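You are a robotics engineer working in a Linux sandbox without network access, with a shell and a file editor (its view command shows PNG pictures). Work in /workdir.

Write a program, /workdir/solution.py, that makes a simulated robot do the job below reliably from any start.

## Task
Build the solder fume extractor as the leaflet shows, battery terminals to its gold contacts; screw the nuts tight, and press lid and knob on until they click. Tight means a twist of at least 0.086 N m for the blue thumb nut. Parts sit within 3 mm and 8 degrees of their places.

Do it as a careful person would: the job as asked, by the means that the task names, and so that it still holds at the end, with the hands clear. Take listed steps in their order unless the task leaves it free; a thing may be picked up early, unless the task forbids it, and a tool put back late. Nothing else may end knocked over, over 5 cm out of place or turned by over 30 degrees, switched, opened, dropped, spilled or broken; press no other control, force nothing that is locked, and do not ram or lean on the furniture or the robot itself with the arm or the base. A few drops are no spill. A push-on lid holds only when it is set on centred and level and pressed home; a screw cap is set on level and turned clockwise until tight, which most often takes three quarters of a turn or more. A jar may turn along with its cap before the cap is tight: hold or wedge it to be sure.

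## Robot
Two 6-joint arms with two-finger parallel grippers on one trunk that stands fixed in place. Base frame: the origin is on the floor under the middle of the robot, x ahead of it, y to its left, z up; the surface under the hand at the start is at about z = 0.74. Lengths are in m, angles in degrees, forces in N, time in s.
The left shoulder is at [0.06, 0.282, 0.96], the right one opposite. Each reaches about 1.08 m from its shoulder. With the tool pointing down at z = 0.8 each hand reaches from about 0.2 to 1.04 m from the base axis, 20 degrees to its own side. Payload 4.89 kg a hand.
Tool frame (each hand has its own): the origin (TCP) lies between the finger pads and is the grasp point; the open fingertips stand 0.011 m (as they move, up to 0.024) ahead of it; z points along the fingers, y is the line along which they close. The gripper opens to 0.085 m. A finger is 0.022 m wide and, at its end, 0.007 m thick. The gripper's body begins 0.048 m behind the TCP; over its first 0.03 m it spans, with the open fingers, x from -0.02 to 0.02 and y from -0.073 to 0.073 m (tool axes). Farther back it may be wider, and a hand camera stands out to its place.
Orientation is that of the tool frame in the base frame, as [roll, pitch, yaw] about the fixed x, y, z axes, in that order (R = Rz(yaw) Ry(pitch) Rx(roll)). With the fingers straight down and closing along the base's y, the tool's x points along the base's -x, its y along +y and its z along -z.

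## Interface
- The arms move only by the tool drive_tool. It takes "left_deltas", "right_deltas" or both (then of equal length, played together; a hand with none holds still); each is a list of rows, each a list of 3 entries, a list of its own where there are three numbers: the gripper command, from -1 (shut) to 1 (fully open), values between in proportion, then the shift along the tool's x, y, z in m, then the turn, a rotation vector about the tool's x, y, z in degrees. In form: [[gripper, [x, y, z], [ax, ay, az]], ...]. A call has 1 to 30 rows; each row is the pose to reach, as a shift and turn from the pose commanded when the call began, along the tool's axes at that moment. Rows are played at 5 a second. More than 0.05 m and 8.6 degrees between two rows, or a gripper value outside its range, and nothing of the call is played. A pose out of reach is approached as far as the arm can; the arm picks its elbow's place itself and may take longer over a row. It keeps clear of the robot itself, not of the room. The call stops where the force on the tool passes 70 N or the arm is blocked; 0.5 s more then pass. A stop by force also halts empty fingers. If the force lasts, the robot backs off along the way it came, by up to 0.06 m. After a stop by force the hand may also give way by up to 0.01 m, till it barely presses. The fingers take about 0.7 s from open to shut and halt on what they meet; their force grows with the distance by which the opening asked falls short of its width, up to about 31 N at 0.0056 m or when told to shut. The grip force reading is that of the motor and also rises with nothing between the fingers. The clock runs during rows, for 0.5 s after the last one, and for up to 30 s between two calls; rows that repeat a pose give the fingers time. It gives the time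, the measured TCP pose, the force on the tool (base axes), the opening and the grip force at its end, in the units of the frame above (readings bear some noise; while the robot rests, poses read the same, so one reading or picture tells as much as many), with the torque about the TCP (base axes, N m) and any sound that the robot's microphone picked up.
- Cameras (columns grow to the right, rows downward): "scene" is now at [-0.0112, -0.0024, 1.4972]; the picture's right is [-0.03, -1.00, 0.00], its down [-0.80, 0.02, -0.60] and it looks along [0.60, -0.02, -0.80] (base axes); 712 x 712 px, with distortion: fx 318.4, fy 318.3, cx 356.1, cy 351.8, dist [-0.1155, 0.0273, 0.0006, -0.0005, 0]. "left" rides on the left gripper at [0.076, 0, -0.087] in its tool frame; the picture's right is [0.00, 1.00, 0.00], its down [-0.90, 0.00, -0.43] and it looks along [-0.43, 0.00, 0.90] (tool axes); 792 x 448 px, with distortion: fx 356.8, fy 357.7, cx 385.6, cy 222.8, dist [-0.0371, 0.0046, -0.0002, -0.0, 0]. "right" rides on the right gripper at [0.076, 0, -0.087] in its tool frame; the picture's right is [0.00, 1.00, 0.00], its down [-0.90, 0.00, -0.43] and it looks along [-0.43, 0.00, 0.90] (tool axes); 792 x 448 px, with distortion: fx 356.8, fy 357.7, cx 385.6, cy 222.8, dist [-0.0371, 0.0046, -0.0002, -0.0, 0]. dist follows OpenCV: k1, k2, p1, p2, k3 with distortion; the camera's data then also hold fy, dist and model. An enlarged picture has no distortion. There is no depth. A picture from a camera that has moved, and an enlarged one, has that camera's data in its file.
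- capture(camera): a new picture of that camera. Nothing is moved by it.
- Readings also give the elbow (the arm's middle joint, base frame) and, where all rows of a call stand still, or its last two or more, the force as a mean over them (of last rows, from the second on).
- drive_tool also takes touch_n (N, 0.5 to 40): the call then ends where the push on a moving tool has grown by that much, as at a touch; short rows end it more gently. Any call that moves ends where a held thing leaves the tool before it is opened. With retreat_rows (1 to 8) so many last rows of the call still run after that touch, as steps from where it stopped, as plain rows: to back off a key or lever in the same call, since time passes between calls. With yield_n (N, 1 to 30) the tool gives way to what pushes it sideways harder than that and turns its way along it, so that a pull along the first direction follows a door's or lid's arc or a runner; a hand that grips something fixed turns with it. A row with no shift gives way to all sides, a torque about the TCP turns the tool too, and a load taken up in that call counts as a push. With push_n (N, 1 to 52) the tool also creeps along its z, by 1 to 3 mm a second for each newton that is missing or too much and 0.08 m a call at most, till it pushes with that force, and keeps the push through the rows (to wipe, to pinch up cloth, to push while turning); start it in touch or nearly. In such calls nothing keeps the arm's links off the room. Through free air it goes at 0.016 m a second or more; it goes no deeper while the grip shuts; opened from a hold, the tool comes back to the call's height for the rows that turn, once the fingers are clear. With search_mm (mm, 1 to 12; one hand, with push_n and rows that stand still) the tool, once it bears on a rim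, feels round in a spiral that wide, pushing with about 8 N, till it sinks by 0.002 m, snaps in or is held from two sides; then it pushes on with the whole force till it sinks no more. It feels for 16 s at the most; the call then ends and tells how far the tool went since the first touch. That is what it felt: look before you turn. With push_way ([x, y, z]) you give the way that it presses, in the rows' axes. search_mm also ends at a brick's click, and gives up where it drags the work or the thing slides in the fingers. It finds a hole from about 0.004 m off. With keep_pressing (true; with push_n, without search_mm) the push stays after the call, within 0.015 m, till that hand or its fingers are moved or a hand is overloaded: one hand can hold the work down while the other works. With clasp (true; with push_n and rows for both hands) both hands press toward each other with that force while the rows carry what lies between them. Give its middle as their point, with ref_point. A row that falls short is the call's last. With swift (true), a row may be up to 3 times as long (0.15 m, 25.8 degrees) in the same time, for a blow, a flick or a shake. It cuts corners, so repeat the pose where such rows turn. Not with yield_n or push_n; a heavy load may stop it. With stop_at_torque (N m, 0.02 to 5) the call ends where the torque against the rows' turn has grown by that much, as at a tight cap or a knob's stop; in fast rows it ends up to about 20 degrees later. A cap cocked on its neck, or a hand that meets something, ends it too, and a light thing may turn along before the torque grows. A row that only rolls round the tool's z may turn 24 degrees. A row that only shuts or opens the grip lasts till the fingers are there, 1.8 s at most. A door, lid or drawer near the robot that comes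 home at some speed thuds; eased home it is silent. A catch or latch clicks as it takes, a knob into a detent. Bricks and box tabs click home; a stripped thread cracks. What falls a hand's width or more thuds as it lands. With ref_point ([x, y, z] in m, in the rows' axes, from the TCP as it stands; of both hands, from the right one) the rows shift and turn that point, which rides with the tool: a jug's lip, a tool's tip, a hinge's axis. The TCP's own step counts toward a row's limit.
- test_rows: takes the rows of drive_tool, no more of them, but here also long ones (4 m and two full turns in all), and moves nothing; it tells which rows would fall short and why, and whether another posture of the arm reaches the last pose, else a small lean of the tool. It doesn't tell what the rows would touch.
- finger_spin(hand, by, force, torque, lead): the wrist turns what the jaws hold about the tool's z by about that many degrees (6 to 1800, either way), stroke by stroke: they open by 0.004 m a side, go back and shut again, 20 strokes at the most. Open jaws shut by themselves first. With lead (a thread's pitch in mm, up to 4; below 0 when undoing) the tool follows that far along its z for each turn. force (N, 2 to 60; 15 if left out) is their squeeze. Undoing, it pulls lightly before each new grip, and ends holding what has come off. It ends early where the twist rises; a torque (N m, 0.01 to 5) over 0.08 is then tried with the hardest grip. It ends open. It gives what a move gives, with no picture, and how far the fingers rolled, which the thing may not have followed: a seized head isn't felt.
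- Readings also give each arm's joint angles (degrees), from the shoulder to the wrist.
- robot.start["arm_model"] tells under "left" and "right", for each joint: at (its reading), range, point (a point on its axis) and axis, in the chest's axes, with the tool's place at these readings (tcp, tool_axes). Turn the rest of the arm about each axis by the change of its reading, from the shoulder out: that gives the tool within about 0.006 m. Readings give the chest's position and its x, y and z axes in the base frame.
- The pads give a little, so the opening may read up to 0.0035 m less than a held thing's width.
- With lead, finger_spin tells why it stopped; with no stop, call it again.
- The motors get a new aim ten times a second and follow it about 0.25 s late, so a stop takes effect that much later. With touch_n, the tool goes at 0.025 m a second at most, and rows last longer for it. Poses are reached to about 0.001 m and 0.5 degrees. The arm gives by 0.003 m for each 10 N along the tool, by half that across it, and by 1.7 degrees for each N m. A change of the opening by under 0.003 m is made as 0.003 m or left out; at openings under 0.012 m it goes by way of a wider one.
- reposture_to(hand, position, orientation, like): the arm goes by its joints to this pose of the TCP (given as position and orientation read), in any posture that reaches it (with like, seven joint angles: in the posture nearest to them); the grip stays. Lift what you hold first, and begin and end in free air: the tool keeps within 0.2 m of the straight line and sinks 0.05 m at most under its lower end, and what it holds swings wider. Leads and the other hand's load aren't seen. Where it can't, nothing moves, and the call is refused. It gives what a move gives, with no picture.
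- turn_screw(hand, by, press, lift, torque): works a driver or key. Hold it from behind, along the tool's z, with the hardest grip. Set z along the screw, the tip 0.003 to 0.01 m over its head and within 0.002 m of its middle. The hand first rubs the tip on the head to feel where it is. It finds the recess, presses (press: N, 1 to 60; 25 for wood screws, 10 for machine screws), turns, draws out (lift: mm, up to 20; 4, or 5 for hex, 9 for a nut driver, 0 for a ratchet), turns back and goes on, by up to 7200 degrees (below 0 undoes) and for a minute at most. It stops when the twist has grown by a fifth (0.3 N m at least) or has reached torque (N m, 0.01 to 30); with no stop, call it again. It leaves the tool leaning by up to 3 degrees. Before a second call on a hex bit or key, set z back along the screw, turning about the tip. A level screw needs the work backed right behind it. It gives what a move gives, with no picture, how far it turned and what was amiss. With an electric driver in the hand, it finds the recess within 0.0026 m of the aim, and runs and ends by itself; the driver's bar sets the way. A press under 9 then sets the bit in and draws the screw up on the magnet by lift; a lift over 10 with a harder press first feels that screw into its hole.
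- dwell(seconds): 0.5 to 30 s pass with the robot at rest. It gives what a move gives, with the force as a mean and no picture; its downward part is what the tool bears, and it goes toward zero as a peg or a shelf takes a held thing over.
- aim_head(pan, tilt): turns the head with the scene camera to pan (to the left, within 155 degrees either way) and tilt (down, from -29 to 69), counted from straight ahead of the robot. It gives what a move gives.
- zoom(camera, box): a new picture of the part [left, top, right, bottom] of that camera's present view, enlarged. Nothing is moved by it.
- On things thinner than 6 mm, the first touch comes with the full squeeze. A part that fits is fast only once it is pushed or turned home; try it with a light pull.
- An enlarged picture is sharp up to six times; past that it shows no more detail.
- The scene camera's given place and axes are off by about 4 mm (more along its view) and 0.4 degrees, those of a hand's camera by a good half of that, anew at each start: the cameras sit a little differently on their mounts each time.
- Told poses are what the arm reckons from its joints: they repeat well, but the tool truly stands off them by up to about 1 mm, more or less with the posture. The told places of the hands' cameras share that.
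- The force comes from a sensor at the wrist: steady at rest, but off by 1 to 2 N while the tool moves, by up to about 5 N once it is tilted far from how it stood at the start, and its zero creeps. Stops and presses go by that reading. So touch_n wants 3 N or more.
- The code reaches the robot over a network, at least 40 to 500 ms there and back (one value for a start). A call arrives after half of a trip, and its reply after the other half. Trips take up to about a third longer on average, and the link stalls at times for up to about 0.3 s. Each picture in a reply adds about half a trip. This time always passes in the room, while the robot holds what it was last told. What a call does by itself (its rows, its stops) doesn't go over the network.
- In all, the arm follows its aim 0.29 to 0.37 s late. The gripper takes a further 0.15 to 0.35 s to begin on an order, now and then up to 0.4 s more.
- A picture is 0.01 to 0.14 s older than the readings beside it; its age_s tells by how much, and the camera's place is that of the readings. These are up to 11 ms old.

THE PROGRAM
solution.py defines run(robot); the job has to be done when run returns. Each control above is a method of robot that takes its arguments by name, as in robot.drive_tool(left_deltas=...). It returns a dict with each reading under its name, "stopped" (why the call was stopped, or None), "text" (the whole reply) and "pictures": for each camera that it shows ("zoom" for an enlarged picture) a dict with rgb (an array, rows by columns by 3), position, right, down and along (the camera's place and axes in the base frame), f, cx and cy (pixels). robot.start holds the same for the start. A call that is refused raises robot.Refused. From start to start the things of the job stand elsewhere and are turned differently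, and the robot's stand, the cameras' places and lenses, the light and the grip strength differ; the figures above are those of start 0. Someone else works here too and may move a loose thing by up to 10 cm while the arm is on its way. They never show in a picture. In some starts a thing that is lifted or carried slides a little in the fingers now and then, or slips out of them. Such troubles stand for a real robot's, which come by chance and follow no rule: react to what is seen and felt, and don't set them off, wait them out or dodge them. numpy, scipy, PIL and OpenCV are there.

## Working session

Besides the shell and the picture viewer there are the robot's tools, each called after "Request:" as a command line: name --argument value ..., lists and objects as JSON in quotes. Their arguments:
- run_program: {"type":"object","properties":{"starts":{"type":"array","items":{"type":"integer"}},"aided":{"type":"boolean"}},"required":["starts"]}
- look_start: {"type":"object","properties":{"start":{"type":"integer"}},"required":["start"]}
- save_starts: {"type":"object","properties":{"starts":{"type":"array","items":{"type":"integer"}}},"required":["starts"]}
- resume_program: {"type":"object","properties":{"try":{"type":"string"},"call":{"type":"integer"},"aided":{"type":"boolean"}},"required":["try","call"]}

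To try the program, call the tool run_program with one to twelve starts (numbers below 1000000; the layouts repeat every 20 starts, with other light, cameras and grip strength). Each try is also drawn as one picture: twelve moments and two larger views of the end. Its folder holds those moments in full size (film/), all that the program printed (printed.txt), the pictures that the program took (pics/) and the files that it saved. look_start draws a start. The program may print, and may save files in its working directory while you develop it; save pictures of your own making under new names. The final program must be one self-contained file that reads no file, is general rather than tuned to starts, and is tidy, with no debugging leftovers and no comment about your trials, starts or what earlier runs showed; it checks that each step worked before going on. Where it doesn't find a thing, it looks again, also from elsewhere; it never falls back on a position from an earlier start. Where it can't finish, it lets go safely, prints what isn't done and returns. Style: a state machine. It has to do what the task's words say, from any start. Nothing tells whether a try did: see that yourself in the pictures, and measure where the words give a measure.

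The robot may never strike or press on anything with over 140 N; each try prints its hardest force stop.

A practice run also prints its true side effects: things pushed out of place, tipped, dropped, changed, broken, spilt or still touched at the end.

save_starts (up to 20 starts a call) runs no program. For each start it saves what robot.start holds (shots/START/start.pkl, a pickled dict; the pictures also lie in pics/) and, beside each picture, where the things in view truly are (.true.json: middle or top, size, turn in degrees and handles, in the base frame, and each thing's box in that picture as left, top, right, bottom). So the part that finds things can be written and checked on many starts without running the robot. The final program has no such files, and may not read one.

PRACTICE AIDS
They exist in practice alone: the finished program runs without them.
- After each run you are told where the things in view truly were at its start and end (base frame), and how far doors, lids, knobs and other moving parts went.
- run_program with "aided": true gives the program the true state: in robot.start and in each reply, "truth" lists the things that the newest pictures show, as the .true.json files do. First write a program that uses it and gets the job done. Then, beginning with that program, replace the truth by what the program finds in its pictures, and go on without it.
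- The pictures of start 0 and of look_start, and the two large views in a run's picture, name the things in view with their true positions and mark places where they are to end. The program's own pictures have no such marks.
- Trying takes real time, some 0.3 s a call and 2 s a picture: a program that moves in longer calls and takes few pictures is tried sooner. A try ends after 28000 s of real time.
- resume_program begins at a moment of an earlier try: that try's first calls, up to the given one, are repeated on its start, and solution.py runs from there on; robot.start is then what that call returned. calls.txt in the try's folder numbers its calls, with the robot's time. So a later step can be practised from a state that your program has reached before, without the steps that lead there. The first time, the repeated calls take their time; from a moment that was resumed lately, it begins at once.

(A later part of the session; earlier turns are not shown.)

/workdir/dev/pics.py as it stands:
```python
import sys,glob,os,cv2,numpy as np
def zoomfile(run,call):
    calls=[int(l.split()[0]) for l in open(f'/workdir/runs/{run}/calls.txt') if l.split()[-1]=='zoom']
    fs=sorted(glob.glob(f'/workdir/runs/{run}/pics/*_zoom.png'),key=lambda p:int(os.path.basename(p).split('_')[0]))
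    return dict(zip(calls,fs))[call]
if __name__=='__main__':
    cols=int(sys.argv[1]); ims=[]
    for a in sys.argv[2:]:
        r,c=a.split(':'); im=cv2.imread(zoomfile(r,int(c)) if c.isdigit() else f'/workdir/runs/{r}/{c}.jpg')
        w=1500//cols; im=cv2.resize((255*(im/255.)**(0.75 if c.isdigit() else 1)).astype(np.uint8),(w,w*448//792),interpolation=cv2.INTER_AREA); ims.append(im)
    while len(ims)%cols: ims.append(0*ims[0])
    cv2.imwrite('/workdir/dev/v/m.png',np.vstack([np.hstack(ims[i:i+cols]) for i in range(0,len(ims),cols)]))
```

Request:
run_program --starts '[177,175,176,178,179,180,181,182,183,184,185,186]' --aided false

```text
start 177: the program ran to its end; ended at 1191 s after 378 calls; force stops 0; side effects: none; picture: runs/027_start177/film.png
truly, at the start (base frame, m): extractor base middle [0.611, -0.109, 0.787], turned -163.0 degrees; carbon filter middle [0.707, -0.25, 0.752], turned -90.0 degrees; dust filter middle [0.707, -0.332, 0.751], turned -90.0 degrees; fan duct middle [0.611, 0.192, 0.76], turned -89.0 degrees; extractor fan middle [0.612, 0.098, 0.756], turned -89.0 degrees; finger guard middle [0.715, 0.193, 0.75], turned -89.0 degrees; nine volt battery middle [0.601, -0.24, 0.752], turned -90.0 degrees; battery lid middle [0.601, -0.304, 0.754], turned -90.0 degrees; speed knob middle [0.601, -0.366, 0.752], turned -90.0 degrees; blue thumb nut middle [0.687, 0.127, 0.754], turned -89.0 degrees; blue thumb nut middle [0.737, 0.128, 0.754], turned -89.0 degrees; blue thumb nut middle [0.687, 0.077, 0.754], turned -89.0 degrees; blue thumb nut middle [0.737, 0.078, 0.754], turned -89.0 degrees; fan parts tray middle [0.663, 0.146, 0.746], turned -89.0 degrees; filter parts tray middle [0.649, -0.302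, 0.746], turned -90.0 degrees; yellow plug middle [0.477, 0.585, 0.746], turned -90.0 degrees
truly, at the end (base frame, m): extractor base middle [0.611, -0.107, 0.787], turned -161.0 degrees; carbon filter middle [0.651, -0.094, 0.77], turned -65.0 degrees; fan duct middle [0.652, -0.094, 0.778], turned -71.0 degrees; extractor fan middle [0.652, -0.094, 0.806], turned -71.0 degrees; finger guard middle [0.651, -0.093, 0.825], turned -71.0 degrees; battery lid middle [0.583, -0.117, 0.773], turned -161.0 degrees; speed knob middle [0.545, -0.13, 0.774], turned -72.0 degrees; blue thumb nut middle [0.667, -0.062, 0.832], turned -105.0 degrees; blue thumb nut middle [0.619, -0.078, 0.832], turned -108.0 degrees; blue thumb nut middle [0.635, -0.126, 0.832], turned -106.0 degrees; blue thumb nut middle [0.683, -0.11, 0.832], turned -146.0 degrees; yellow plug middle [0.477, 0.585, 0.746], turned -90.0 degrees; orange workshop t-shirt middle [0.659, -0.589, 0.776], its own corners (two of the hem, then the upper outer ends) [[0.663, -0.508, 0.742], [0.682, -0.584, 0.741], [0.561, -0.605, 0.741], [0.732, -0.528, 0.743]], the middle of its top edge [0.607, -0.679, 0.742], 17% lying open; filter parts tray middle [0.649, -0.302, 0.746], turned -90.0 degrees
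The fume extractor is built.

start 175: the program ran to its end; ended at 1178 s after 389 calls; force stops 0; side effects: none; picture: runs/027_start175/film.png
truly, at the start (base frame, m): extractor base middle [0.581, -0.018, 0.787], turned -144.0 degrees; carbon filter middle [0.654, -0.218, 0.752], turned -84.0 degrees; dust filter middle [0.662, -0.3, 0.751], turned -84.0 degrees; fan duct middle [0.547, 0.239, 0.76], turned -90.0 degrees; extractor fan middle [0.547, 0.145, 0.756], turned -90.0 degrees; finger guard middle [0.651, 0.239, 0.75], turned -90.0 degrees; nine volt battery middle [0.588, -0.207, 0.752], turned 48.0 degrees; battery lid middle [0.554, -0.282, 0.754], turned -84.0 degrees; speed knob middle [0.56, -0.344, 0.752], turned -84.0 degrees; blue thumb nut middle [0.622, 0.173, 0.754], turned -90.0 degrees; blue thumb nut middle [0.672, 0.173, 0.754], turned -90.0 degrees; blue thumb nut middle [0.622, 0.123, 0.754], turned -90.0 degrees; blue thumb nut middle [0.672, 0.123, 0.754], turned -90.0 degrees; filter parts tray middle [0.602, -0.275, 0.746], turned -84.0 degrees; fume extractor leaflet middle [0.853, -0.004, 0.873], turned -91.0 degrees; fan parts tray middle [0.599, 0.192, 0.746], turned -90.0 degrees
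truly, at the end (base frame, m): extractor base middle [0.581, -0.018, 0.787], turned -144.0 degrees; fan duct middle [0.616, 0.007, 0.778], turned -54.0 degrees; extractor fan middle [0.616, 0.007, 0.806], turned -54.0 degrees; finger guard middle [0.616, 0.007, 0.825], turned -54.0 degrees; battery lid middle [0.557, -0.036, 0.773], turned 36.0 degrees; speed knob middle [0.525, -0.059, 0.774], turned -46.0 degrees; blue thumb nut middle [0.62, 0.042, 0.832], turned -40.0 degrees; blue thumb nut middle [0.58, 0.012, 0.832], turned -90.0 degrees; blue thumb nut middle [0.61, -0.028, 0.832], turned -91.0 degrees; blue thumb nut middle [0.65, 0.002, 0.832], turned -43.0 degrees; orange workshop t-shirt middle [0.609, -0.538, 0.776], its own corners (two of the hem, then the upper outer ends) [[0.614, -0.458, 0.742], [0.632, -0.534, 0.741], [0.511, -0.555, 0.741], [0.682, -0.478, 0.743]], the middle of its top edge [0.557, -0.629, 0.742], 17% lying open; yellow plug middle [0.426, 0.635, 0.746], turned -90.0 degrees; filter parts tray middle [0.602, -0.275, 0.746], turned -84.0 degrees; fan parts tray middle [0.599, 0.193, 0.746], turned -90.0 degrees
The fume extractor is built.

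start 176: the program ran to its end; ended at 1240 s after 389 calls; force stops 0; side effects: none; picture: runs/027_start176/film.png
truly, at the start (base frame, m): extractor base middle [0.586, -0.026, 0.787], turned -157.0 degrees; carbon filter middle [0.663, -0.21, 0.752], turned -95.0 degrees; dust filter middle [0.656, -0.292, 0.751], turned -95.0 degrees; fan duct middle [0.545, 0.234, 0.76], turned -85.0 degrees; extractor fan middle [0.554, 0.14, 0.756], turned -85.0 degrees; finger guard middle [0.649, 0.243, 0.75], turned -85.0 degrees; nine volt battery middle [0.558, -0.191, 0.752], turned -95.0 degrees; battery lid middle [0.553, -0.254, 0.754], turned -95.0 degrees; speed knob middle [0.547, -0.316, 0.752], turned -95.0 degrees; blue thumb nut middle [0.626, 0.175, 0.754], turned -85.0 degrees; blue thumb nut middle [0.676, 0.18, 0.754], turned -85.0 degrees; blue thumb nut middle [0.631, 0.125, 0.754], turned -85.0 degrees; blue thumb nut middle [0.68, 0.13, 0.754], turned -85.0 degrees; filter parts tray middle [0.601, -0.257, 0.746], turned -95.0 degrees; fan parts tray middle [0.601, 0.192, 0.746], turned -85.0 degrees; fume extractor leaflet middle [0.833, -0.06, 0.873], turned -90.0 degrees
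truly, at the end (base frame, m): extractor base middle [0.585, -0.025, 0.787], turned -156.0 degrees; carbon filter middle [0.624, -0.009, 0.77], turned -75.0 degrees; dust filter middle [0.624, -0.008, 0.782], turned -72.0 degrees; fan duct middle [0.623, -0.008, 0.778], turned -66.0 degrees; extractor fan middle [0.624, -0.008, 0.806], turned -67.0 degrees; finger guard middle [0.624, -0.008, 0.825], turned -66.0 degrees; nine volt battery middle [0.558, -0.037, 0.77], turned -156.0 degrees; battery lid middle [0.558, -0.037, 0.773], turned -156.0 degrees; speed knob middle [0.521, -0.053, 0.774], turned -71.0 degrees; blue thumb nut middle [0.637, 0.025, 0.832], turned -91.0 degrees; blue thumb nut middle [0.657, -0.021, 0.832], turned -96.0 degrees; blue thumb nut middle [0.611, -0.041, 0.832], turned -95.0 degrees; blue thumb nut middle [0.591, 0.005, 0.832], turned -95.0 degrees; orange workshop t-shirt middle [0.609, -0.539, 0.776], its own corners (two of the hem, then the upper outer ends) [[0.613, -0.458, 0.742], [0.632, -0.534, 0.741], [0.511, -0.555, 0.741], [0.682, -0.478, 0.743]], the middle of its top edge [0.557, -0.629, 0.742], 17% lying open; yellow plug middle [0.427, 0.635, 0.746], turned -90.0 degrees; filter parts tray middle [0.601, -0.257, 0.746], turned -95.0 degrees
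The fume extractor is built.

start 178: the program ran to its end; ended at 1243 s after 405 calls; force stops 0; side effects: none; picture: runs/027_start178/film.png
truly, at the start (base frame, m): extractor base middle [0.707, 0.018, 0.787], turned -93.0 degrees; carbon filter middle [0.757, -0.15, 0.752], turned -90.0 degrees; dust filter middle [0.757, -0.232, 0.751], turned -90.0 degrees; fan duct middle [0.647, 0.289, 0.76], turned -90.0 degrees; extractor fan middle [0.647, 0.195, 0.756], turned -90.0 degrees; finger guard middle [0.751, 0.289, 0.75], turned -90.0 degrees; nine volt battery middle [0.683, -0.14, 0.752], turned -46.0 degrees; battery lid middle [0.651, -0.204, 0.754], turned -90.0 degrees; speed knob middle [0.651, -0.266, 0.752], turned -90.0 degrees; blue thumb nut middle [0.722, 0.223, 0.754], turned -90.0 degrees; blue thumb nut middle [0.772, 0.223, 0.754], turned -90.0 degrees; blue thumb nut middle [0.722, 0.173, 0.754], turned -90.0 degrees; blue thumb nut middle [0.772, 0.173, 0.754], turned -90.0 degrees; fan parts tray middle [0.699, 0.242, 0.746], turned -90.0 degrees; filter parts tray middle [0.699, -0.202, 0.746], turned -90.0 degrees
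truly, at the end (base frame, m): extractor base middle [0.706, 0.021, 0.787], turned -92.0 degrees; carbon filter middle [0.707, 0.063, 0.77], turned -93.0 degrees; dust filter middle [0.707, 0.063, 0.782], turned -102.0 degrees; fan duct middle [0.708, 0.063, 0.778], turned -92.0 degrees; extractor fan middle [0.708, 0.063, 0.806], turned -93.0 degrees; finger guard middle [0.707, 0.062, 0.825], turned -93.0 degrees; nine volt battery middle [0.705, -0.009, 0.77], turned -92.0 degrees; battery lid middle [0.705, -0.009, 0.773], turned -92.0 degrees; speed knob middle [0.703, -0.049, 0.774], turned -2.0 degrees; blue thumb nut middle [0.732, 0.037, 0.832], turned -121.0 degrees; blue thumb nut middle [0.734, 0.087, 0.832], turned -130.0 degrees; blue thumb nut middle [0.684, 0.089, 0.832], turned -164.0 degrees; blue thumb nut middle [0.682, 0.039, 0.832], turned -126.0 degrees; orange workshop t-shirt middle [0.709, -0.489, 0.776], its own corners (two of the hem, then the upper outer ends) [[0.713, -0.408, 0.742], [0.732, -0.484, 0.741], [0.611, -0.505, 0.741], [0.782, -0.428, 0.743]], the middle of its top edge [0.657, -0.579, 0.742], 17% lying open; yellow plug middle [0.527, 0.685, 0.746], turned -90.0 degrees; fan parts tray middle [0.699, 0.245, 0.746], turned -89.0 degrees
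fan: a close look doesn't show it
The fume extractor is built.

start 179: the program ran to its end; ended at 1228 s after 413 calls; force stops 0; side effects: none; picture: runs/027_start179/film.png
truly, at the start (base frame, m): extractor base middle [0.574, -0.051, 0.787], turned 0.0 degrees; carbon filter middle [0.66, -0.269, 0.752], turned -92.0 degrees; dust filter middle [0.656, -0.351, 0.751], turned -92.0 degrees; fan duct middle [0.557, 0.2, 0.76], turned -93.0 degrees; extractor fan middle [0.551, 0.106, 0.756], turned -93.0 degrees; finger guard middle [0.661, 0.193, 0.75], turned -93.0 degrees; nine volt battery middle [0.549, -0.303, 0.752], turned 178.0 degrees; battery lid middle [0.599, -0.321, 0.754], turned 3.0 degrees; speed knob middle [0.549, -0.38, 0.752], turned -92.0 degrees; blue thumb nut middle [0.628, 0.129, 0.754], turned -93.0 degrees; blue thumb nut middle [0.678, 0.126, 0.754], turned -93.0 degrees; blue thumb nut middle [0.625, 0.079, 0.754], turned -93.0 degrees; blue thumb nut middle [0.675, 0.076, 0.754], turned -93.0 degrees; fan parts tray middle [0.606, 0.15, 0.746], turned -93.0 degrees; filter parts tray middle [0.599, -0.319, 0.746], turned -92.0 degrees; orange workshop t-shirt middle [0.609, -0.589, 0.776], its own corners (two of the hem, then the upper outer ends) [[0.613, -0.508, 0.742], [0.632, -0.584, 0.741], [0.511, -0.605, 0.741], [0.682, -0.528, 0.743]], the middle of its top edge [0.557, -0.679, 0.742], 17% lying open
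truly, at the end (base frame, m): extractor base middle [0.572, -0.05, 0.787], turned 0.0 degrees; carbon filter middle [0.53, -0.051, 0.77], turned -92.0 degrees; fan duct middle [0.531, -0.05, 0.778], turned -90.0 degrees; extractor fan middle [0.531, -0.051, 0.806], turned -90.0 degrees; finger guard middle [0.531, -0.051, 0.825], turned -90.0 degrees; battery lid middle [0.602, -0.05, 0.773], turned 0.0 degrees; speed knob middle [0.642, -0.05, 0.774], turned -93.0 degrees; blue thumb nut middle [0.555, -0.026, 0.832], turned -118.0 degrees; blue thumb nut middle [0.556, -0.076, 0.832], turned -125.0 degrees; blue thumb nut middle [0.506, -0.076, 0.832], turned -132.0 degrees; blue thumb nut middle [0.505, -0.026, 0.832], turned -130.0 degrees; yellow plug middle [0.427, 0.585, 0.746], turned -90.0 degrees; filter parts tray middle [0.599, -0.319, 0.746], turned -92.0 degrees; orange workshop t-shirt middle [0.609, -0.589, 0.776], its own corners (two of the hem, then the upper outer ends) [[0.613, -0.508, 0.742], [0.632, -0.584, 0.741], [0.511, -0.605, 0.741], [0.682, -0.528, 0.743]], the middle of its top edge [0.557, -0.679, 0.742], 17% lying open; fan parts tray middle [0.606, 0.149, 0.746], turned -93.0 degrees
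The fume extractor is built.

start 180: the program ran to its end; ended at 1206 s after 416 calls; force stops 0; side effects: none; picture: runs/027_start180/film.png
truly, at the start (base frame, m): extractor base middle [0.57, -0.04, 0.787], turned -37.0 degrees; carbon filter middle [0.657, -0.213, 0.752], turned -86.0 degrees; dust filter middle [0.662, -0.295, 0.751], turned -86.0 degrees; fan duct middle [0.547, 0.239, 0.76], turned -90.0 degrees; extractor fan middle [0.547, 0.145, 0.756], turned -90.0 degrees; finger guard middle [0.651, 0.239, 0.75], turned -90.0 degrees; nine volt battery middle [0.55, -0.21, 0.752], turned -86.0 degrees; battery lid middle [0.555, -0.274, 0.754], turned -86.0 degrees; speed knob middle [0.559, -0.336, 0.752], turned -86.0 degrees; blue thumb nut middle [0.622, 0.173, 0.754], turned -90.0 degrees; blue thumb nut middle [0.672, 0.173, 0.754], turned -90.0 degrees; blue thumb nut middle [0.622, 0.123, 0.754], turned -90.0 degrees; blue thumb nut middle [0.672, 0.123, 0.754], turned -90.0 degrees; fan parts tray middle [0.599, 0.192, 0.746], turned -90.0 degrees; filter parts tray middle [0.602, -0.269, 0.746], turned -86.0 degrees; fume extractor leaflet middle [0.849, 0.035, 0.873], turned -88.0 degrees
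truly, at the end (base frame, m): extractor base middle [0.568, -0.04, 0.787], turned -37.0 degrees; carbon filter middle [0.535, -0.014, 0.77], turned -123.0 degrees; dust filter middle [0.535, -0.014, 0.782], turned -123.0 degrees; fan duct middle [0.534, -0.015, 0.778], turned -37.0 degrees; extractor fan middle [0.534, -0.015, 0.806], turned -127.0 degrees; finger guard middle [0.534, -0.015, 0.825], turned -127.0 degrees; nine volt battery middle [0.592, -0.058, 0.77], turned -37.0 degrees; battery lid middle [0.592, -0.058, 0.773], turned -37.0 degrees; speed knob middle [0.624, -0.082, 0.774], turned -119.0 degrees; blue thumb nut middle [0.5, -0.02, 0.832], turned -158.0 degrees; blue thumb nut middle [0.53, 0.02, 0.832], turned -163.0 degrees; blue thumb nut middle [0.57, -0.01, 0.832], turned -156.0 degrees; blue thumb nut middle [0.54, -0.05, 0.832], turned -158.0 degrees; orange workshop t-shirt middle [0.609, -0.539, 0.776], its own corners (two of the hem, then the upper outer ends) [[0.613, -0.458, 0.742], [0.632, -0.534, 0.741], [0.511, -0.555, 0.741], [0.682, -0.478, 0.743]], the middle of its top edge [0.557, -0.629, 0.742], 17% lying open; yellow plug middle [0.427, 0.635, 0.746], turned -90.0 degrees; filter parts tray middle [0.602, -0.269, 0.746], turned -86.0 degrees
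fan duct: a close look doesn't show it
The fume extractor is built.

start 181: the program ran to its end; ended at 1371 s after 395 calls; force stops 0; side effects: none; picture: runs/027_start181/film.png
truly, at the start (base frame, m): extractor base middle [0.566, -0.036, 0.787], turned 131.0 degrees; carbon filter middle [0.657, -0.2, 0.752], turned -90.0 degrees; dust filter middle [0.657, -0.282, 0.751], turned -90.0 degrees; fan duct middle [0.547, 0.239, 0.76], turned -90.0 degrees; extractor fan middle [0.547, 0.145, 0.756], turned -90.0 degrees; finger guard middle [0.651, 0.239, 0.75], turned -90.0 degrees; nine volt battery middle [0.551, -0.19, 0.752], turned -90.0 degrees; battery lid middle [0.551, -0.254, 0.754], turned -90.0 degrees; speed knob middle [0.551, -0.316, 0.752], turned -90.0 degrees; blue thumb nut middle [0.622, 0.173, 0.754], turned -90.0 degrees; blue thumb nut middle [0.672, 0.173, 0.754], turned -90.0 degrees; blue thumb nut middle [0.622, 0.123, 0.754], turned -90.0 degrees; blue thumb nut middle [0.672, 0.123, 0.754], turned -90.0 degrees; filter parts tray middle [0.599, -0.252, 0.746], turned -90.0 degrees; fan parts tray middle [0.599, 0.192, 0.746], turned -90.0 degrees; orange workshop t-shirt middle [0.609, -0.539, 0.776], its own corners (two of the hem, then the upper outer ends) [[0.613, -0.458, 0.742], [0.632, -0.534, 0.741], [0.511, -0.555, 0.741], [0.682, -0.478, 0.743]], the middle of its top edge [0.557, -0.629, 0.742], 17% lying open
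truly, at the end (base frame, m): extractor base middle [0.565, -0.037, 0.787], turned 129.0 degrees; fan duct middle [0.592, -0.069, 0.778], turned -52.0 degrees; extractor fan middle [0.592, -0.069, 0.806], turned -52.0 degrees; finger guard middle [0.591, -0.069, 0.825], turned -52.0 degrees; battery lid middle [0.547, -0.013, 0.773], turned 129.0 degrees; speed knob middle [0.522, 0.018, 0.774], turned -141.0 degrees; blue thumb nut middle [0.627, -0.073, 0.832], turned -87.0 degrees; blue thumb nut middle [0.588, -0.105, 0.832], turned -93.0 degrees; blue thumb nut middle [0.557, -0.066, 0.832], turned -76.0 degrees; blue thumb nut middle [0.596, -0.034, 0.832], turned -86.0 degrees; orange workshop t-shirt middle [0.609, -0.539, 0.776], its own corners (two of the hem, then the upper outer ends) [[0.613, -0.458, 0.742], [0.632, -0.534, 0.741], [0.511, -0.555, 0.741], [0.682, -0.478, 0.743]], the middle of its top edge [0.557, -0.629, 0.742], 17% lying open; yellow plug middle [0.427, 0.635, 0.746], turned -90.0 degrees; filter parts tray middle [0.599, -0.252, 0.746], turned -90.0 degrees; fan parts tray middle [0.599, 0.192, 0.746], turned -90.0 degrees
dust filter: a close look doesn't show it
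The fume extractor is built.

start 182: the program ran to its end; ended at 1246 s after 390 calls; force stops 0; side effects: none; picture: runs/027_start182/film.png
truly, at the start (base frame, m): extractor base middle [0.666, 0.017, 0.787], turned 153.0 degrees; carbon filter middle [0.755, -0.151, 0.752], turned -90.0 degrees; dust filter middle [0.755, -0.233, 0.751], turned -90.0 degrees; fan duct middle [0.647, 0.289, 0.76], turned -90.0 degrees; extractor fan middle [0.647, 0.195, 0.756], turned -90.0 degrees; finger guard middle [0.751, 0.289, 0.75], turned -90.0 degrees; nine volt battery middle [0.649, -0.141, 0.752], turned -90.0 degrees; battery lid middle [0.649, -0.205, 0.754], turned -90.0 degrees; speed knob middle [0.649, -0.267, 0.752], turned -90.0 degrees; blue thumb nut middle [0.722, 0.223, 0.754], turned -90.0 degrees; blue thumb nut middle [0.772, 0.223, 0.754], turned -90.0 degrees; blue thumb nut middle [0.722, 0.173, 0.754], turned -90.0 degrees; blue thumb nut middle [0.772, 0.173, 0.754], turned -90.0 degrees; filter parts tray middle [0.697, -0.203, 0.746], turned -90.0 degrees; fan parts tray middle [0.699, 0.242, 0.746], turned -90.0 degrees; yellow plug middle [0.527, 0.685, 0.746], turned -90.0 degrees
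truly, at the end (base frame, m): extractor base middle [0.667, 0.017, 0.787], turned 153.0 degrees; fan duct middle [0.704, -0.002, 0.778], turned -117.0 degrees; extractor fan middle [0.704, -0.003, 0.806], turned -117.0 degrees; finger guard middle [0.704, -0.002, 0.825], turned -117.0 degrees; battery lid middle [0.64, 0.031, 0.773], turned -27.0 degrees; speed knob middle [0.605, 0.049, 0.774], turned -111.0 degrees; blue thumb nut middle [0.67, -0.013, 0.832], turned -145.0 degrees; blue thumb nut middle [0.715, -0.036, 0.832], turned -160.0 degrees; blue thumb nut middle [0.738, 0.009, 0.832], turned -151.0 degrees; blue thumb nut middle [0.693, 0.031, 0.832], turned -151.0 degrees; orange workshop t-shirt middle [0.709, -0.489, 0.776], its own corners (two of the hem, then the upper outer ends) [[0.713, -0.408, 0.742], [0.732, -0.484, 0.741], [0.611, -0.505, 0.741], [0.782, -0.428, 0.743]], the middle of its top edge [0.657, -0.579, 0.742], 17% lying open; yellow plug middle [0.527, 0.685, 0.746], turned -90.0 degrees; fan parts tray middle [0.699, 0.242, 0.746], turned -90.0 degrees
The fume extractor is built.

start 183: the program ran to its end; ended at 1222 s after 387 calls; force stops 0; side effects: none; picture: runs/027_start183/film.png
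truly, at the start (base frame, m): extractor base middle [0.61, 0.011, 0.787], turned -15.0 degrees; carbon filter middle [0.657, -0.2, 0.752], turned -90.0 degrees; dust filter middle [0.657, -0.282, 0.751], turned -90.0 degrees; fan duct middle [0.547, 0.239, 0.76], turned -90.0 degrees; extractor fan middle [0.547, 0.145, 0.756], turned -90.0 degrees; finger guard middle [0.651, 0.239, 0.75], turned -90.0 degrees; nine volt battery middle [0.551, -0.19, 0.752], turned -90.0 degrees; battery lid middle [0.59, -0.246, 0.754], turned 97.0 degrees; speed knob middle [0.551, -0.316, 0.752], turned -90.0 degrees; blue thumb nut middle [0.622, 0.173, 0.754], turned -90.0 degrees; blue thumb nut middle [0.672, 0.173, 0.754], turned -90.0 degrees; blue thumb nut middle [0.622, 0.123, 0.754], turned -90.0 degrees; blue thumb nut middle [0.672, 0.123, 0.754], turned -90.0 degrees; filter parts tray middle [0.599, -0.252, 0.746], turned -90.0 degrees; fume extractor leaflet middle [0.876, -0.036, 0.873], turned -88.0 degrees; fan parts tray middle [0.599, 0.192, 0.746], turned -90.0 degrees
truly, at the end (base frame, m): extractor base middle [0.607, 0.013, 0.787], turned -16.0 degrees; fan duct middle [0.567, 0.024, 0.778], turned -106.0 degrees; extractor fan middle [0.566, 0.024, 0.806], turned -16.0 degrees; finger guard middle [0.566, 0.024, 0.825], turned -106.0 degrees; battery lid middle [0.635, 0.004, 0.773], turned 164.0 degrees; speed knob middle [0.674, -0.007, 0.774], turned -106.0 degrees; blue thumb nut middle [0.535, 0.007, 0.832], turned -136.0 degrees; blue thumb nut middle [0.549, 0.055, 0.832], turned -142.0 degrees; blue thumb nut middle [0.597, 0.041, 0.832], turned -134.0 degrees; blue thumb nut middle [0.583, -0.007, 0.832], turned -145.0 degrees; orange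 workshop t-shirt middle [0.609, -0.539, 0.776], its own corners (two of the hem, then the upper outer ends) [[0.613, -0.458, 0.742], [0.632, -0.534, 0.741], [0.511, -0.555, 0.741], [0.682, -0.478, 0.743]], the middle of its top edge [0.557, -0.629, 0.742], 17% lying open; yellow plug middle [0.427, 0.635, 0.746], turned -90.0 degrees; filter parts tray middle [0.599, -0.252, 0.746], turned -90.0 degrees; fan parts tray middle [0.599, 0.192, 0.746], turned -90.0 degrees
The fume extractor is built.

start 184: the program ran to its end; ended at 1209 s after 399 calls; force stops 0; side effects: none; picture: runs/027_start184/film.png
truly, at the start (base frame, m): extractor base middle [0.627, -0.042, 0.787], turned 6.0 degrees; carbon filter middle [0.662, -0.241, 0.752], turned -92.0 degrees; dust filter middle [0.66, -0.323, 0.751], turned -92.0 degrees; fan duct middle [0.559, 0.247, 0.76], turned -94.0 degrees; extractor fan middle [0.552, 0.154, 0.756], turned -94.0 degrees; finger guard middle [0.663, 0.239, 0.75], turned -94.0 degrees; nine volt battery middle [0.557, -0.227, 0.752], turned -92.0 degrees; battery lid middle [0.573, -0.298, 0.754], turned 130.0 degrees; speed knob middle [0.552, -0.353, 0.752], turned -92.0 degrees; blue thumb nut middle [0.629, 0.176, 0.754], turned -94.0 degrees; blue thumb nut middle [0.678, 0.172, 0.754], turned -94.0 degrees; blue thumb nut middle [0.625, 0.126, 0.754], turned -94.0 degrees; blue thumb nut middle [0.675, 0.122, 0.754], turned -94.0 degrees; filter parts tray middle [0.603, -0.291, 0.746], turned -92.0 degrees; fan parts tray middle [0.607, 0.196, 0.746], turned -94.0 degrees; orange workshop t-shirt middle [0.609, -0.539, 0.776], its own corners (two of the hem, then the upper outer ends) [[0.613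, -0.458, 0.742], [0.632, -0.534, 0.741], [0.511, -0.555, 0.741], [0.682, -0.478, 0.743]], the middle of its top edge [0.557, -0.629, 0.742], 17% lying open
truly, at the end (base frame, m): extractor base middle [0.626, -0.042, 0.787], turned 6.0 degrees; fan duct middle [0.584, -0.046, 0.778], turned -85.0 degrees; extractor fan middle [0.583, -0.045, 0.806], turned -84.0 degrees; finger guard middle [0.584, -0.045, 0.825], turned -84.0 degrees; battery lid middle [0.655, -0.038, 0.773], turned -174.0 degrees; speed knob middle [0.695, -0.034, 0.774], turned -90.0 degrees; blue thumb nut middle [0.606, -0.018, 0.832], turned -120.0 degrees; blue thumb nut middle [0.611, -0.068, 0.832], turned -123.0 degrees; blue thumb nut middle [0.562, -0.073, 0.832], turned -115.0 degrees; blue thumb nut middle [0.556, -0.024, 0.832], turned -124.0 degrees; orange workshop t-shirt middle [0.609, -0.539, 0.776], its own corners (two of the hem, then the upper outer ends) [[0.613, -0.458, 0.742], [0.632, -0.534, 0.741], [0.511, -0.555, 0.741], [0.682, -0.478, 0.743]], the middle of its top edge [0.557, -0.629, 0.742], 17% lying open; filter parts tray middle [0.603, -0.291, 0.746], turned -92.0 degrees; yellow plug middle [0.427, 0.635, 0.746], turned -90.0 degrees; fan parts tray middle [0.607, 0.196, 0.746], turned -94.0 degrees
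The fume extractor is built.

start 185: the program ran to its end; ended at 1557 s after 520 calls; force stops 0; side effects: none; picture: runs/027_start185/film.png
truly, at the start (base frame, m): extractor base middle [0.555, -0.053, 0.787], turned -22.0 degrees; carbon filter middle [0.657, -0.2, 0.752], turned -90.0 degrees; dust filter middle [0.657, -0.282, 0.751], turned -90.0 degrees; fan duct middle [0.547, 0.239, 0.76], turned -90.0 degrees; extractor fan middle [0.547, 0.145, 0.756], turned -90.0 degrees; finger guard middle [0.651, 0.239, 0.75], turned -90.0 degrees; nine volt battery middle [0.551, -0.19, 0.752], turned -90.0 degrees; battery lid middle [0.588, -0.26, 0.754], turned -112.0 degrees; speed knob middle [0.551, -0.316, 0.752], turned -90.0 degrees; blue thumb nut middle [0.622, 0.173, 0.754], turned -90.0 degrees; blue thumb nut middle [0.672, 0.173, 0.754], turned -90.0 degrees; blue thumb nut middle [0.622, 0.123, 0.754], turned -90.0 degrees; blue thumb nut middle [0.672, 0.123, 0.754], turned -90.0 degrees; filter parts tray middle [0.599, -0.252, 0.746], turned -90.0 degrees; fan parts tray middle [0.599, 0.192, 0.746], turned -90.0 degrees; fume extractor leaflet middle [0.863, -0.064, 0.873], turned -86.0 degrees
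truly, at the end (base frame, m): extractor base middle [0.541, -0.054, 0.787], turned -23.0 degrees; carbon filter middle [0.503, -0.037, 0.77], turned -112.0 degrees; fan duct middle [0.503, -0.037, 0.778], turned -113.0 degrees; extractor fan middle [0.503, -0.037, 0.806], turned -113.0 degrees; finger guard middle [0.503, -0.037, 0.825], turned -23.0 degrees; nine volt battery middle [0.57, -0.065, 0.77], turned -23.0 degrees; battery lid middle [0.569, -0.065, 0.773], turned 157.0 degrees; speed knob middle [0.606, -0.081, 0.774], turned -112.0 degrees; blue thumb nut middle [0.535, -0.024, 0.832], turned -148.0 degrees; blue thumb nut middle [0.516, -0.07, 0.832], turned -149.0 degrees; blue thumb nut middle [0.47, -0.051, 0.832], turned -131.0 degrees; blue thumb nut middle [0.489, -0.004, 0.832], turned -132.0 degrees; orange workshop t-shirt middle [0.609, -0.539, 0.776], its own corners (two of the hem, then the upper outer ends) [[0.613, -0.458, 0.742], [0.632, -0.534, 0.741], [0.511, -0.555, 0.741], [0.682, -0.478, 0.743]], the middle of its top edge [0.557, -0.629, 0.742], 17% lying open; yellow plug middle [0.427, 0.635, 0.746], turned -90.0 degrees; filter parts tray middle [0.599, -0.252, 0.746], turned -90.0 degrees; fan parts tray middle [0.599, 0.192, 0.746], turned -90.0 degrees
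finger guard: it doesn't go on
finger guard: it doesn't go on
The fume extractor is built.

start 186: the program ran to its end; ended at 1151 s after 371 calls; force stops 0; side effects: none; picture: runs/027_start186/film.png
truly, at the start (base frame, m): extractor base middle [0.569, -0.074, 0.787], turned -154.0 degrees; carbon filter middle [0.664, -0.286, 0.752], turned -94.0 degrees; dust filter middle [0.659, -0.368, 0.751], turned -94.0 degrees; fan duct middle [0.549, 0.197, 0.76], turned -96.0 degrees; extractor fan middle [0.54, 0.104, 0.756], turned -96.0 degrees; finger guard middle [0.653, 0.187, 0.75], turned -96.0 degrees; nine volt battery middle [0.559, -0.269, 0.752], turned -94.0 degrees; battery lid middle [0.555, -0.333, 0.754], turned -94.0 degrees; speed knob middle [0.551, -0.395, 0.752], turned -94.0 degrees; blue thumb nut middle [0.617, 0.124, 0.754], turned -96.0 degrees; blue thumb nut middle [0.667, 0.119, 0.754], turned -96.0 degrees; blue thumb nut middle [0.612, 0.074, 0.754], turned -96.0 degrees; blue thumb nut middle [0.662, 0.069, 0.754], turned -96.0 degrees; filter parts tray middle [0.603, -0.334, 0.746], turned -94.0 degrees; fan parts tray middle [0.596, 0.145, 0.746], turned -96.0 degrees; fume extractor leaflet middle [0.854, -0.006, 0.873], turned -87.0 degrees
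truly, at the end (base frame, m): extractor base middle [0.569, -0.073, 0.787], turned -153.0 degrees; carbon filter middle [0.606, -0.053, 0.77], turned -70.0 degrees; fan duct middle [0.607, -0.053, 0.778], turned -63.0 degrees; extractor fan middle [0.607, -0.053, 0.806], turned -63.0 degrees; finger guard middle [0.606, -0.054, 0.825], turned -63.0 degrees; battery lid middle [0.542, -0.086, 0.773], turned -153.0 degrees; speed knob middle [0.507, -0.105, 0.774], turned -67.0 degrees; blue thumb nut middle [0.596, -0.087, 0.832], turned -99.0 degrees; blue thumb nut middle [0.573, -0.043, 0.832], turned -108.0 degrees; blue thumb nut middle [0.617, -0.02, 0.832], turned -102.0 degrees; blue thumb nut middle [0.64, -0.064, 0.832], turned -105.0 degrees; yellow plug middle [0.427, 0.585, 0.746], turned -90.0 degrees; filter parts tray middle [0.603, -0.334, 0.746], turned -94.0 degrees; orange workshop t-shirt middle [0.609, -0.589, 0.776], its own corners (two of the hem, then the upper outer ends) [[0.613, -0.508, 0.742], [0.632, -0.584, 0.741], [0.511, -0.605, 0.741], [0.682, -0.528, 0.743]], the middle of its top edge [0.557, -0.679, 0.742], 17% lying open; fan parts tray middle [0.596, 0.145, 0.746], turned -96.0 degrees
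The fume extractor is built.
```

```bash
cd /workdir; sed -n 128,300p runs/027_start185/calls.txt | awk '{printf "%s:%s:%s ", $1,$2,substr($4,1,5)} END {print ""}'; ls runs/027_start185; ls runs/027_start185/film
```

```text
128:240.2:drive 129:241.3:drive 130:243.6:drive 131:246.7:drive 132:248.8:drive 133:250.7:drive 134:252.6:drive 135:252.8:zoom 136:253.4:zoom 137:257.5:drive 138:257.7:zoom 139:261.9:drive 140:262.2:zoom 141:263.9:drive 142:266.1:drive 143:268.2:drive 144:270.1:drive 145:274.4:drive 146:274.7:zoom 147:276.2:drive 148:278.5:drive 149:278.9:zoom 150:279.8:zoom 151:281.7:drive 152:282.8:drive 153:283.9:drive 154:285.0:drive 155:286.1:drive 156:287.3:drive 157:289.2:drive 158:290.9:drive 159:293.4:drive 160:295.0:drive 161:296.3:drive 162:297.4:drive 163:297.7:zoom 164:298.5:zoom 165:300.5:drive 166:301.6:drive 167:302.7:drive 168:303.8:drive 169:304.9:drive 170:306.0:drive 171:307.9:drive 172:309.6:drive 173:326.6:drive 174:329.1:drive 175:330.7:drive 176:332.5:drive 177:340.7:drive 178:343.2:drive 179:345.0:drive 180:346.3:drive 181:347.4:drive 182:347.7:zoom 183:348.5:zoom 184:350.6:drive 185:351.8:drive 186:352.9:drive 187:354.4:drive 188:356.1:drive 189:363.0:drive 190:365.6:drive 191:367.1:drive 192:368.4:drive 193:369.5:drive 194:369.8:zoom 195:370.3:zoom 196:372.1:drive 197:373.3:drive 198:374.4:drive 199:375.5:drive 200:376.6:drive 201:377.7:drive 202:379.6:drive 203:381.3:drive 204:391.6:drive 205:394.1:drive 206:395.7:drive 207:397.4:drive 208:398.9:drive 209:399.1:zoom 210:400.7:drive 211:403.1:drive 212:403.4:zoom 213:404.1:zoom 214:405.9:drive 215:407.0:drive 216:409.1:drive 217:410.8:drive 218:422.1:drive 219:424.6:drive 220:426.1:drive 221:427.8:drive 222:432.5:drive 223:435.8:drive 224:438.2:drive 225:440.1:drive 226:442.4:drive 227:446.3:drive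 228:446.6:zoom 229:447.1:zoom 230:450.1:drive 231:450.4:zoom 232:461.7:drive 233:462.0:zoom 234:465.8:drive 235:466.1:zoom 236:477.0:zoom 237:482.6:drive 238:482.9:zoom 239:484.5:drive 240:486.7:drive 241:487.8:drive 242:489.7:drive 243:491.6:drive 244:495.2:drive 245:495.4:zoom 246:497.0:drive 247:499.3:drive 248:499.6:zoom 249:500.4:zoom 250:502.4:drive 251:503.5:drive 252:504.6:drive 253:506.4:drive 254:508.3:drive 255:510.8:drive 256:512.4:drive 257:513.7:drive 258:514.8:drive 259:515.0:zoom 260:515.8:zoom 261:517.6:drive 262:519.5:drive 263:521.2:drive 264:526.6:drive 265:529.1:drive 266:530.7:drive 267:532.7:drive 268:534.4:drive 269:534.7:zoom 270:535.2:zoom 271:539.3:drive 272:539.5:zoom 273:542.9:drive 274:543.1:zoom 275:544.7:drive 276:546.8:drive 277:548.9:drive 278:550.8:drive 279:554.4:drive 280:554.6:zoom 281:556.2:drive 282:558.5:drive 283:558.7:zoom 284:559.3:zoom 285:561.0:drive 286:562.1:drive 287:563.2:drive 288:564.4:drive 289:565.5:drive 290:566.6:drive 291:568.9:drive 292:570.6:drive 293:573.1:drive 294:574.7:drive 295:576.6:drive 296:578.3:drive 297:578.7:zoom 298:579.2:zoom 299:583.5:drive 300:586.2:drive 
calls.txt
film
film.png
pics
printed.txt
solution.py
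00_0s.png
01_60s.png
02_95s.png
03_133s.png
04_192s.png
05_274s.png
06_392s.png
07_558s.png
08_925s.png
09_1140s.png
10_1372s.png
11_1557s.png
```

View /workdir/runs/027_start185/film.png

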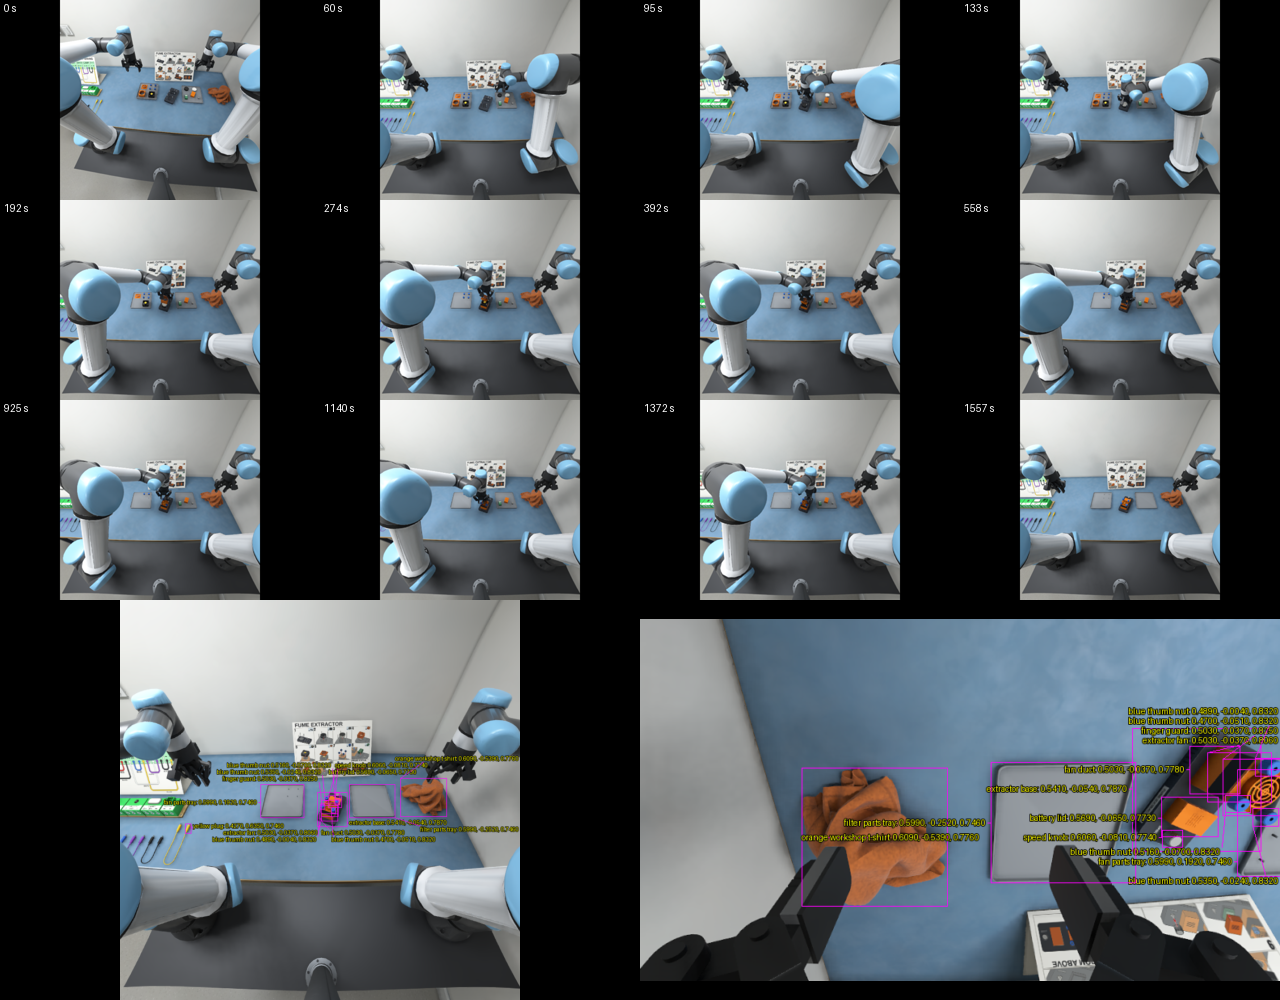

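```bash
cd /workdir/dev; R=027_start185; python3 pics.py 3 $R:135 $R:140 $R:149 $R:150 $R:163 $R:182 $R:194 $R:212 $R:248 $R:249 $R:259 $R:270
```

```text
(no output)
```

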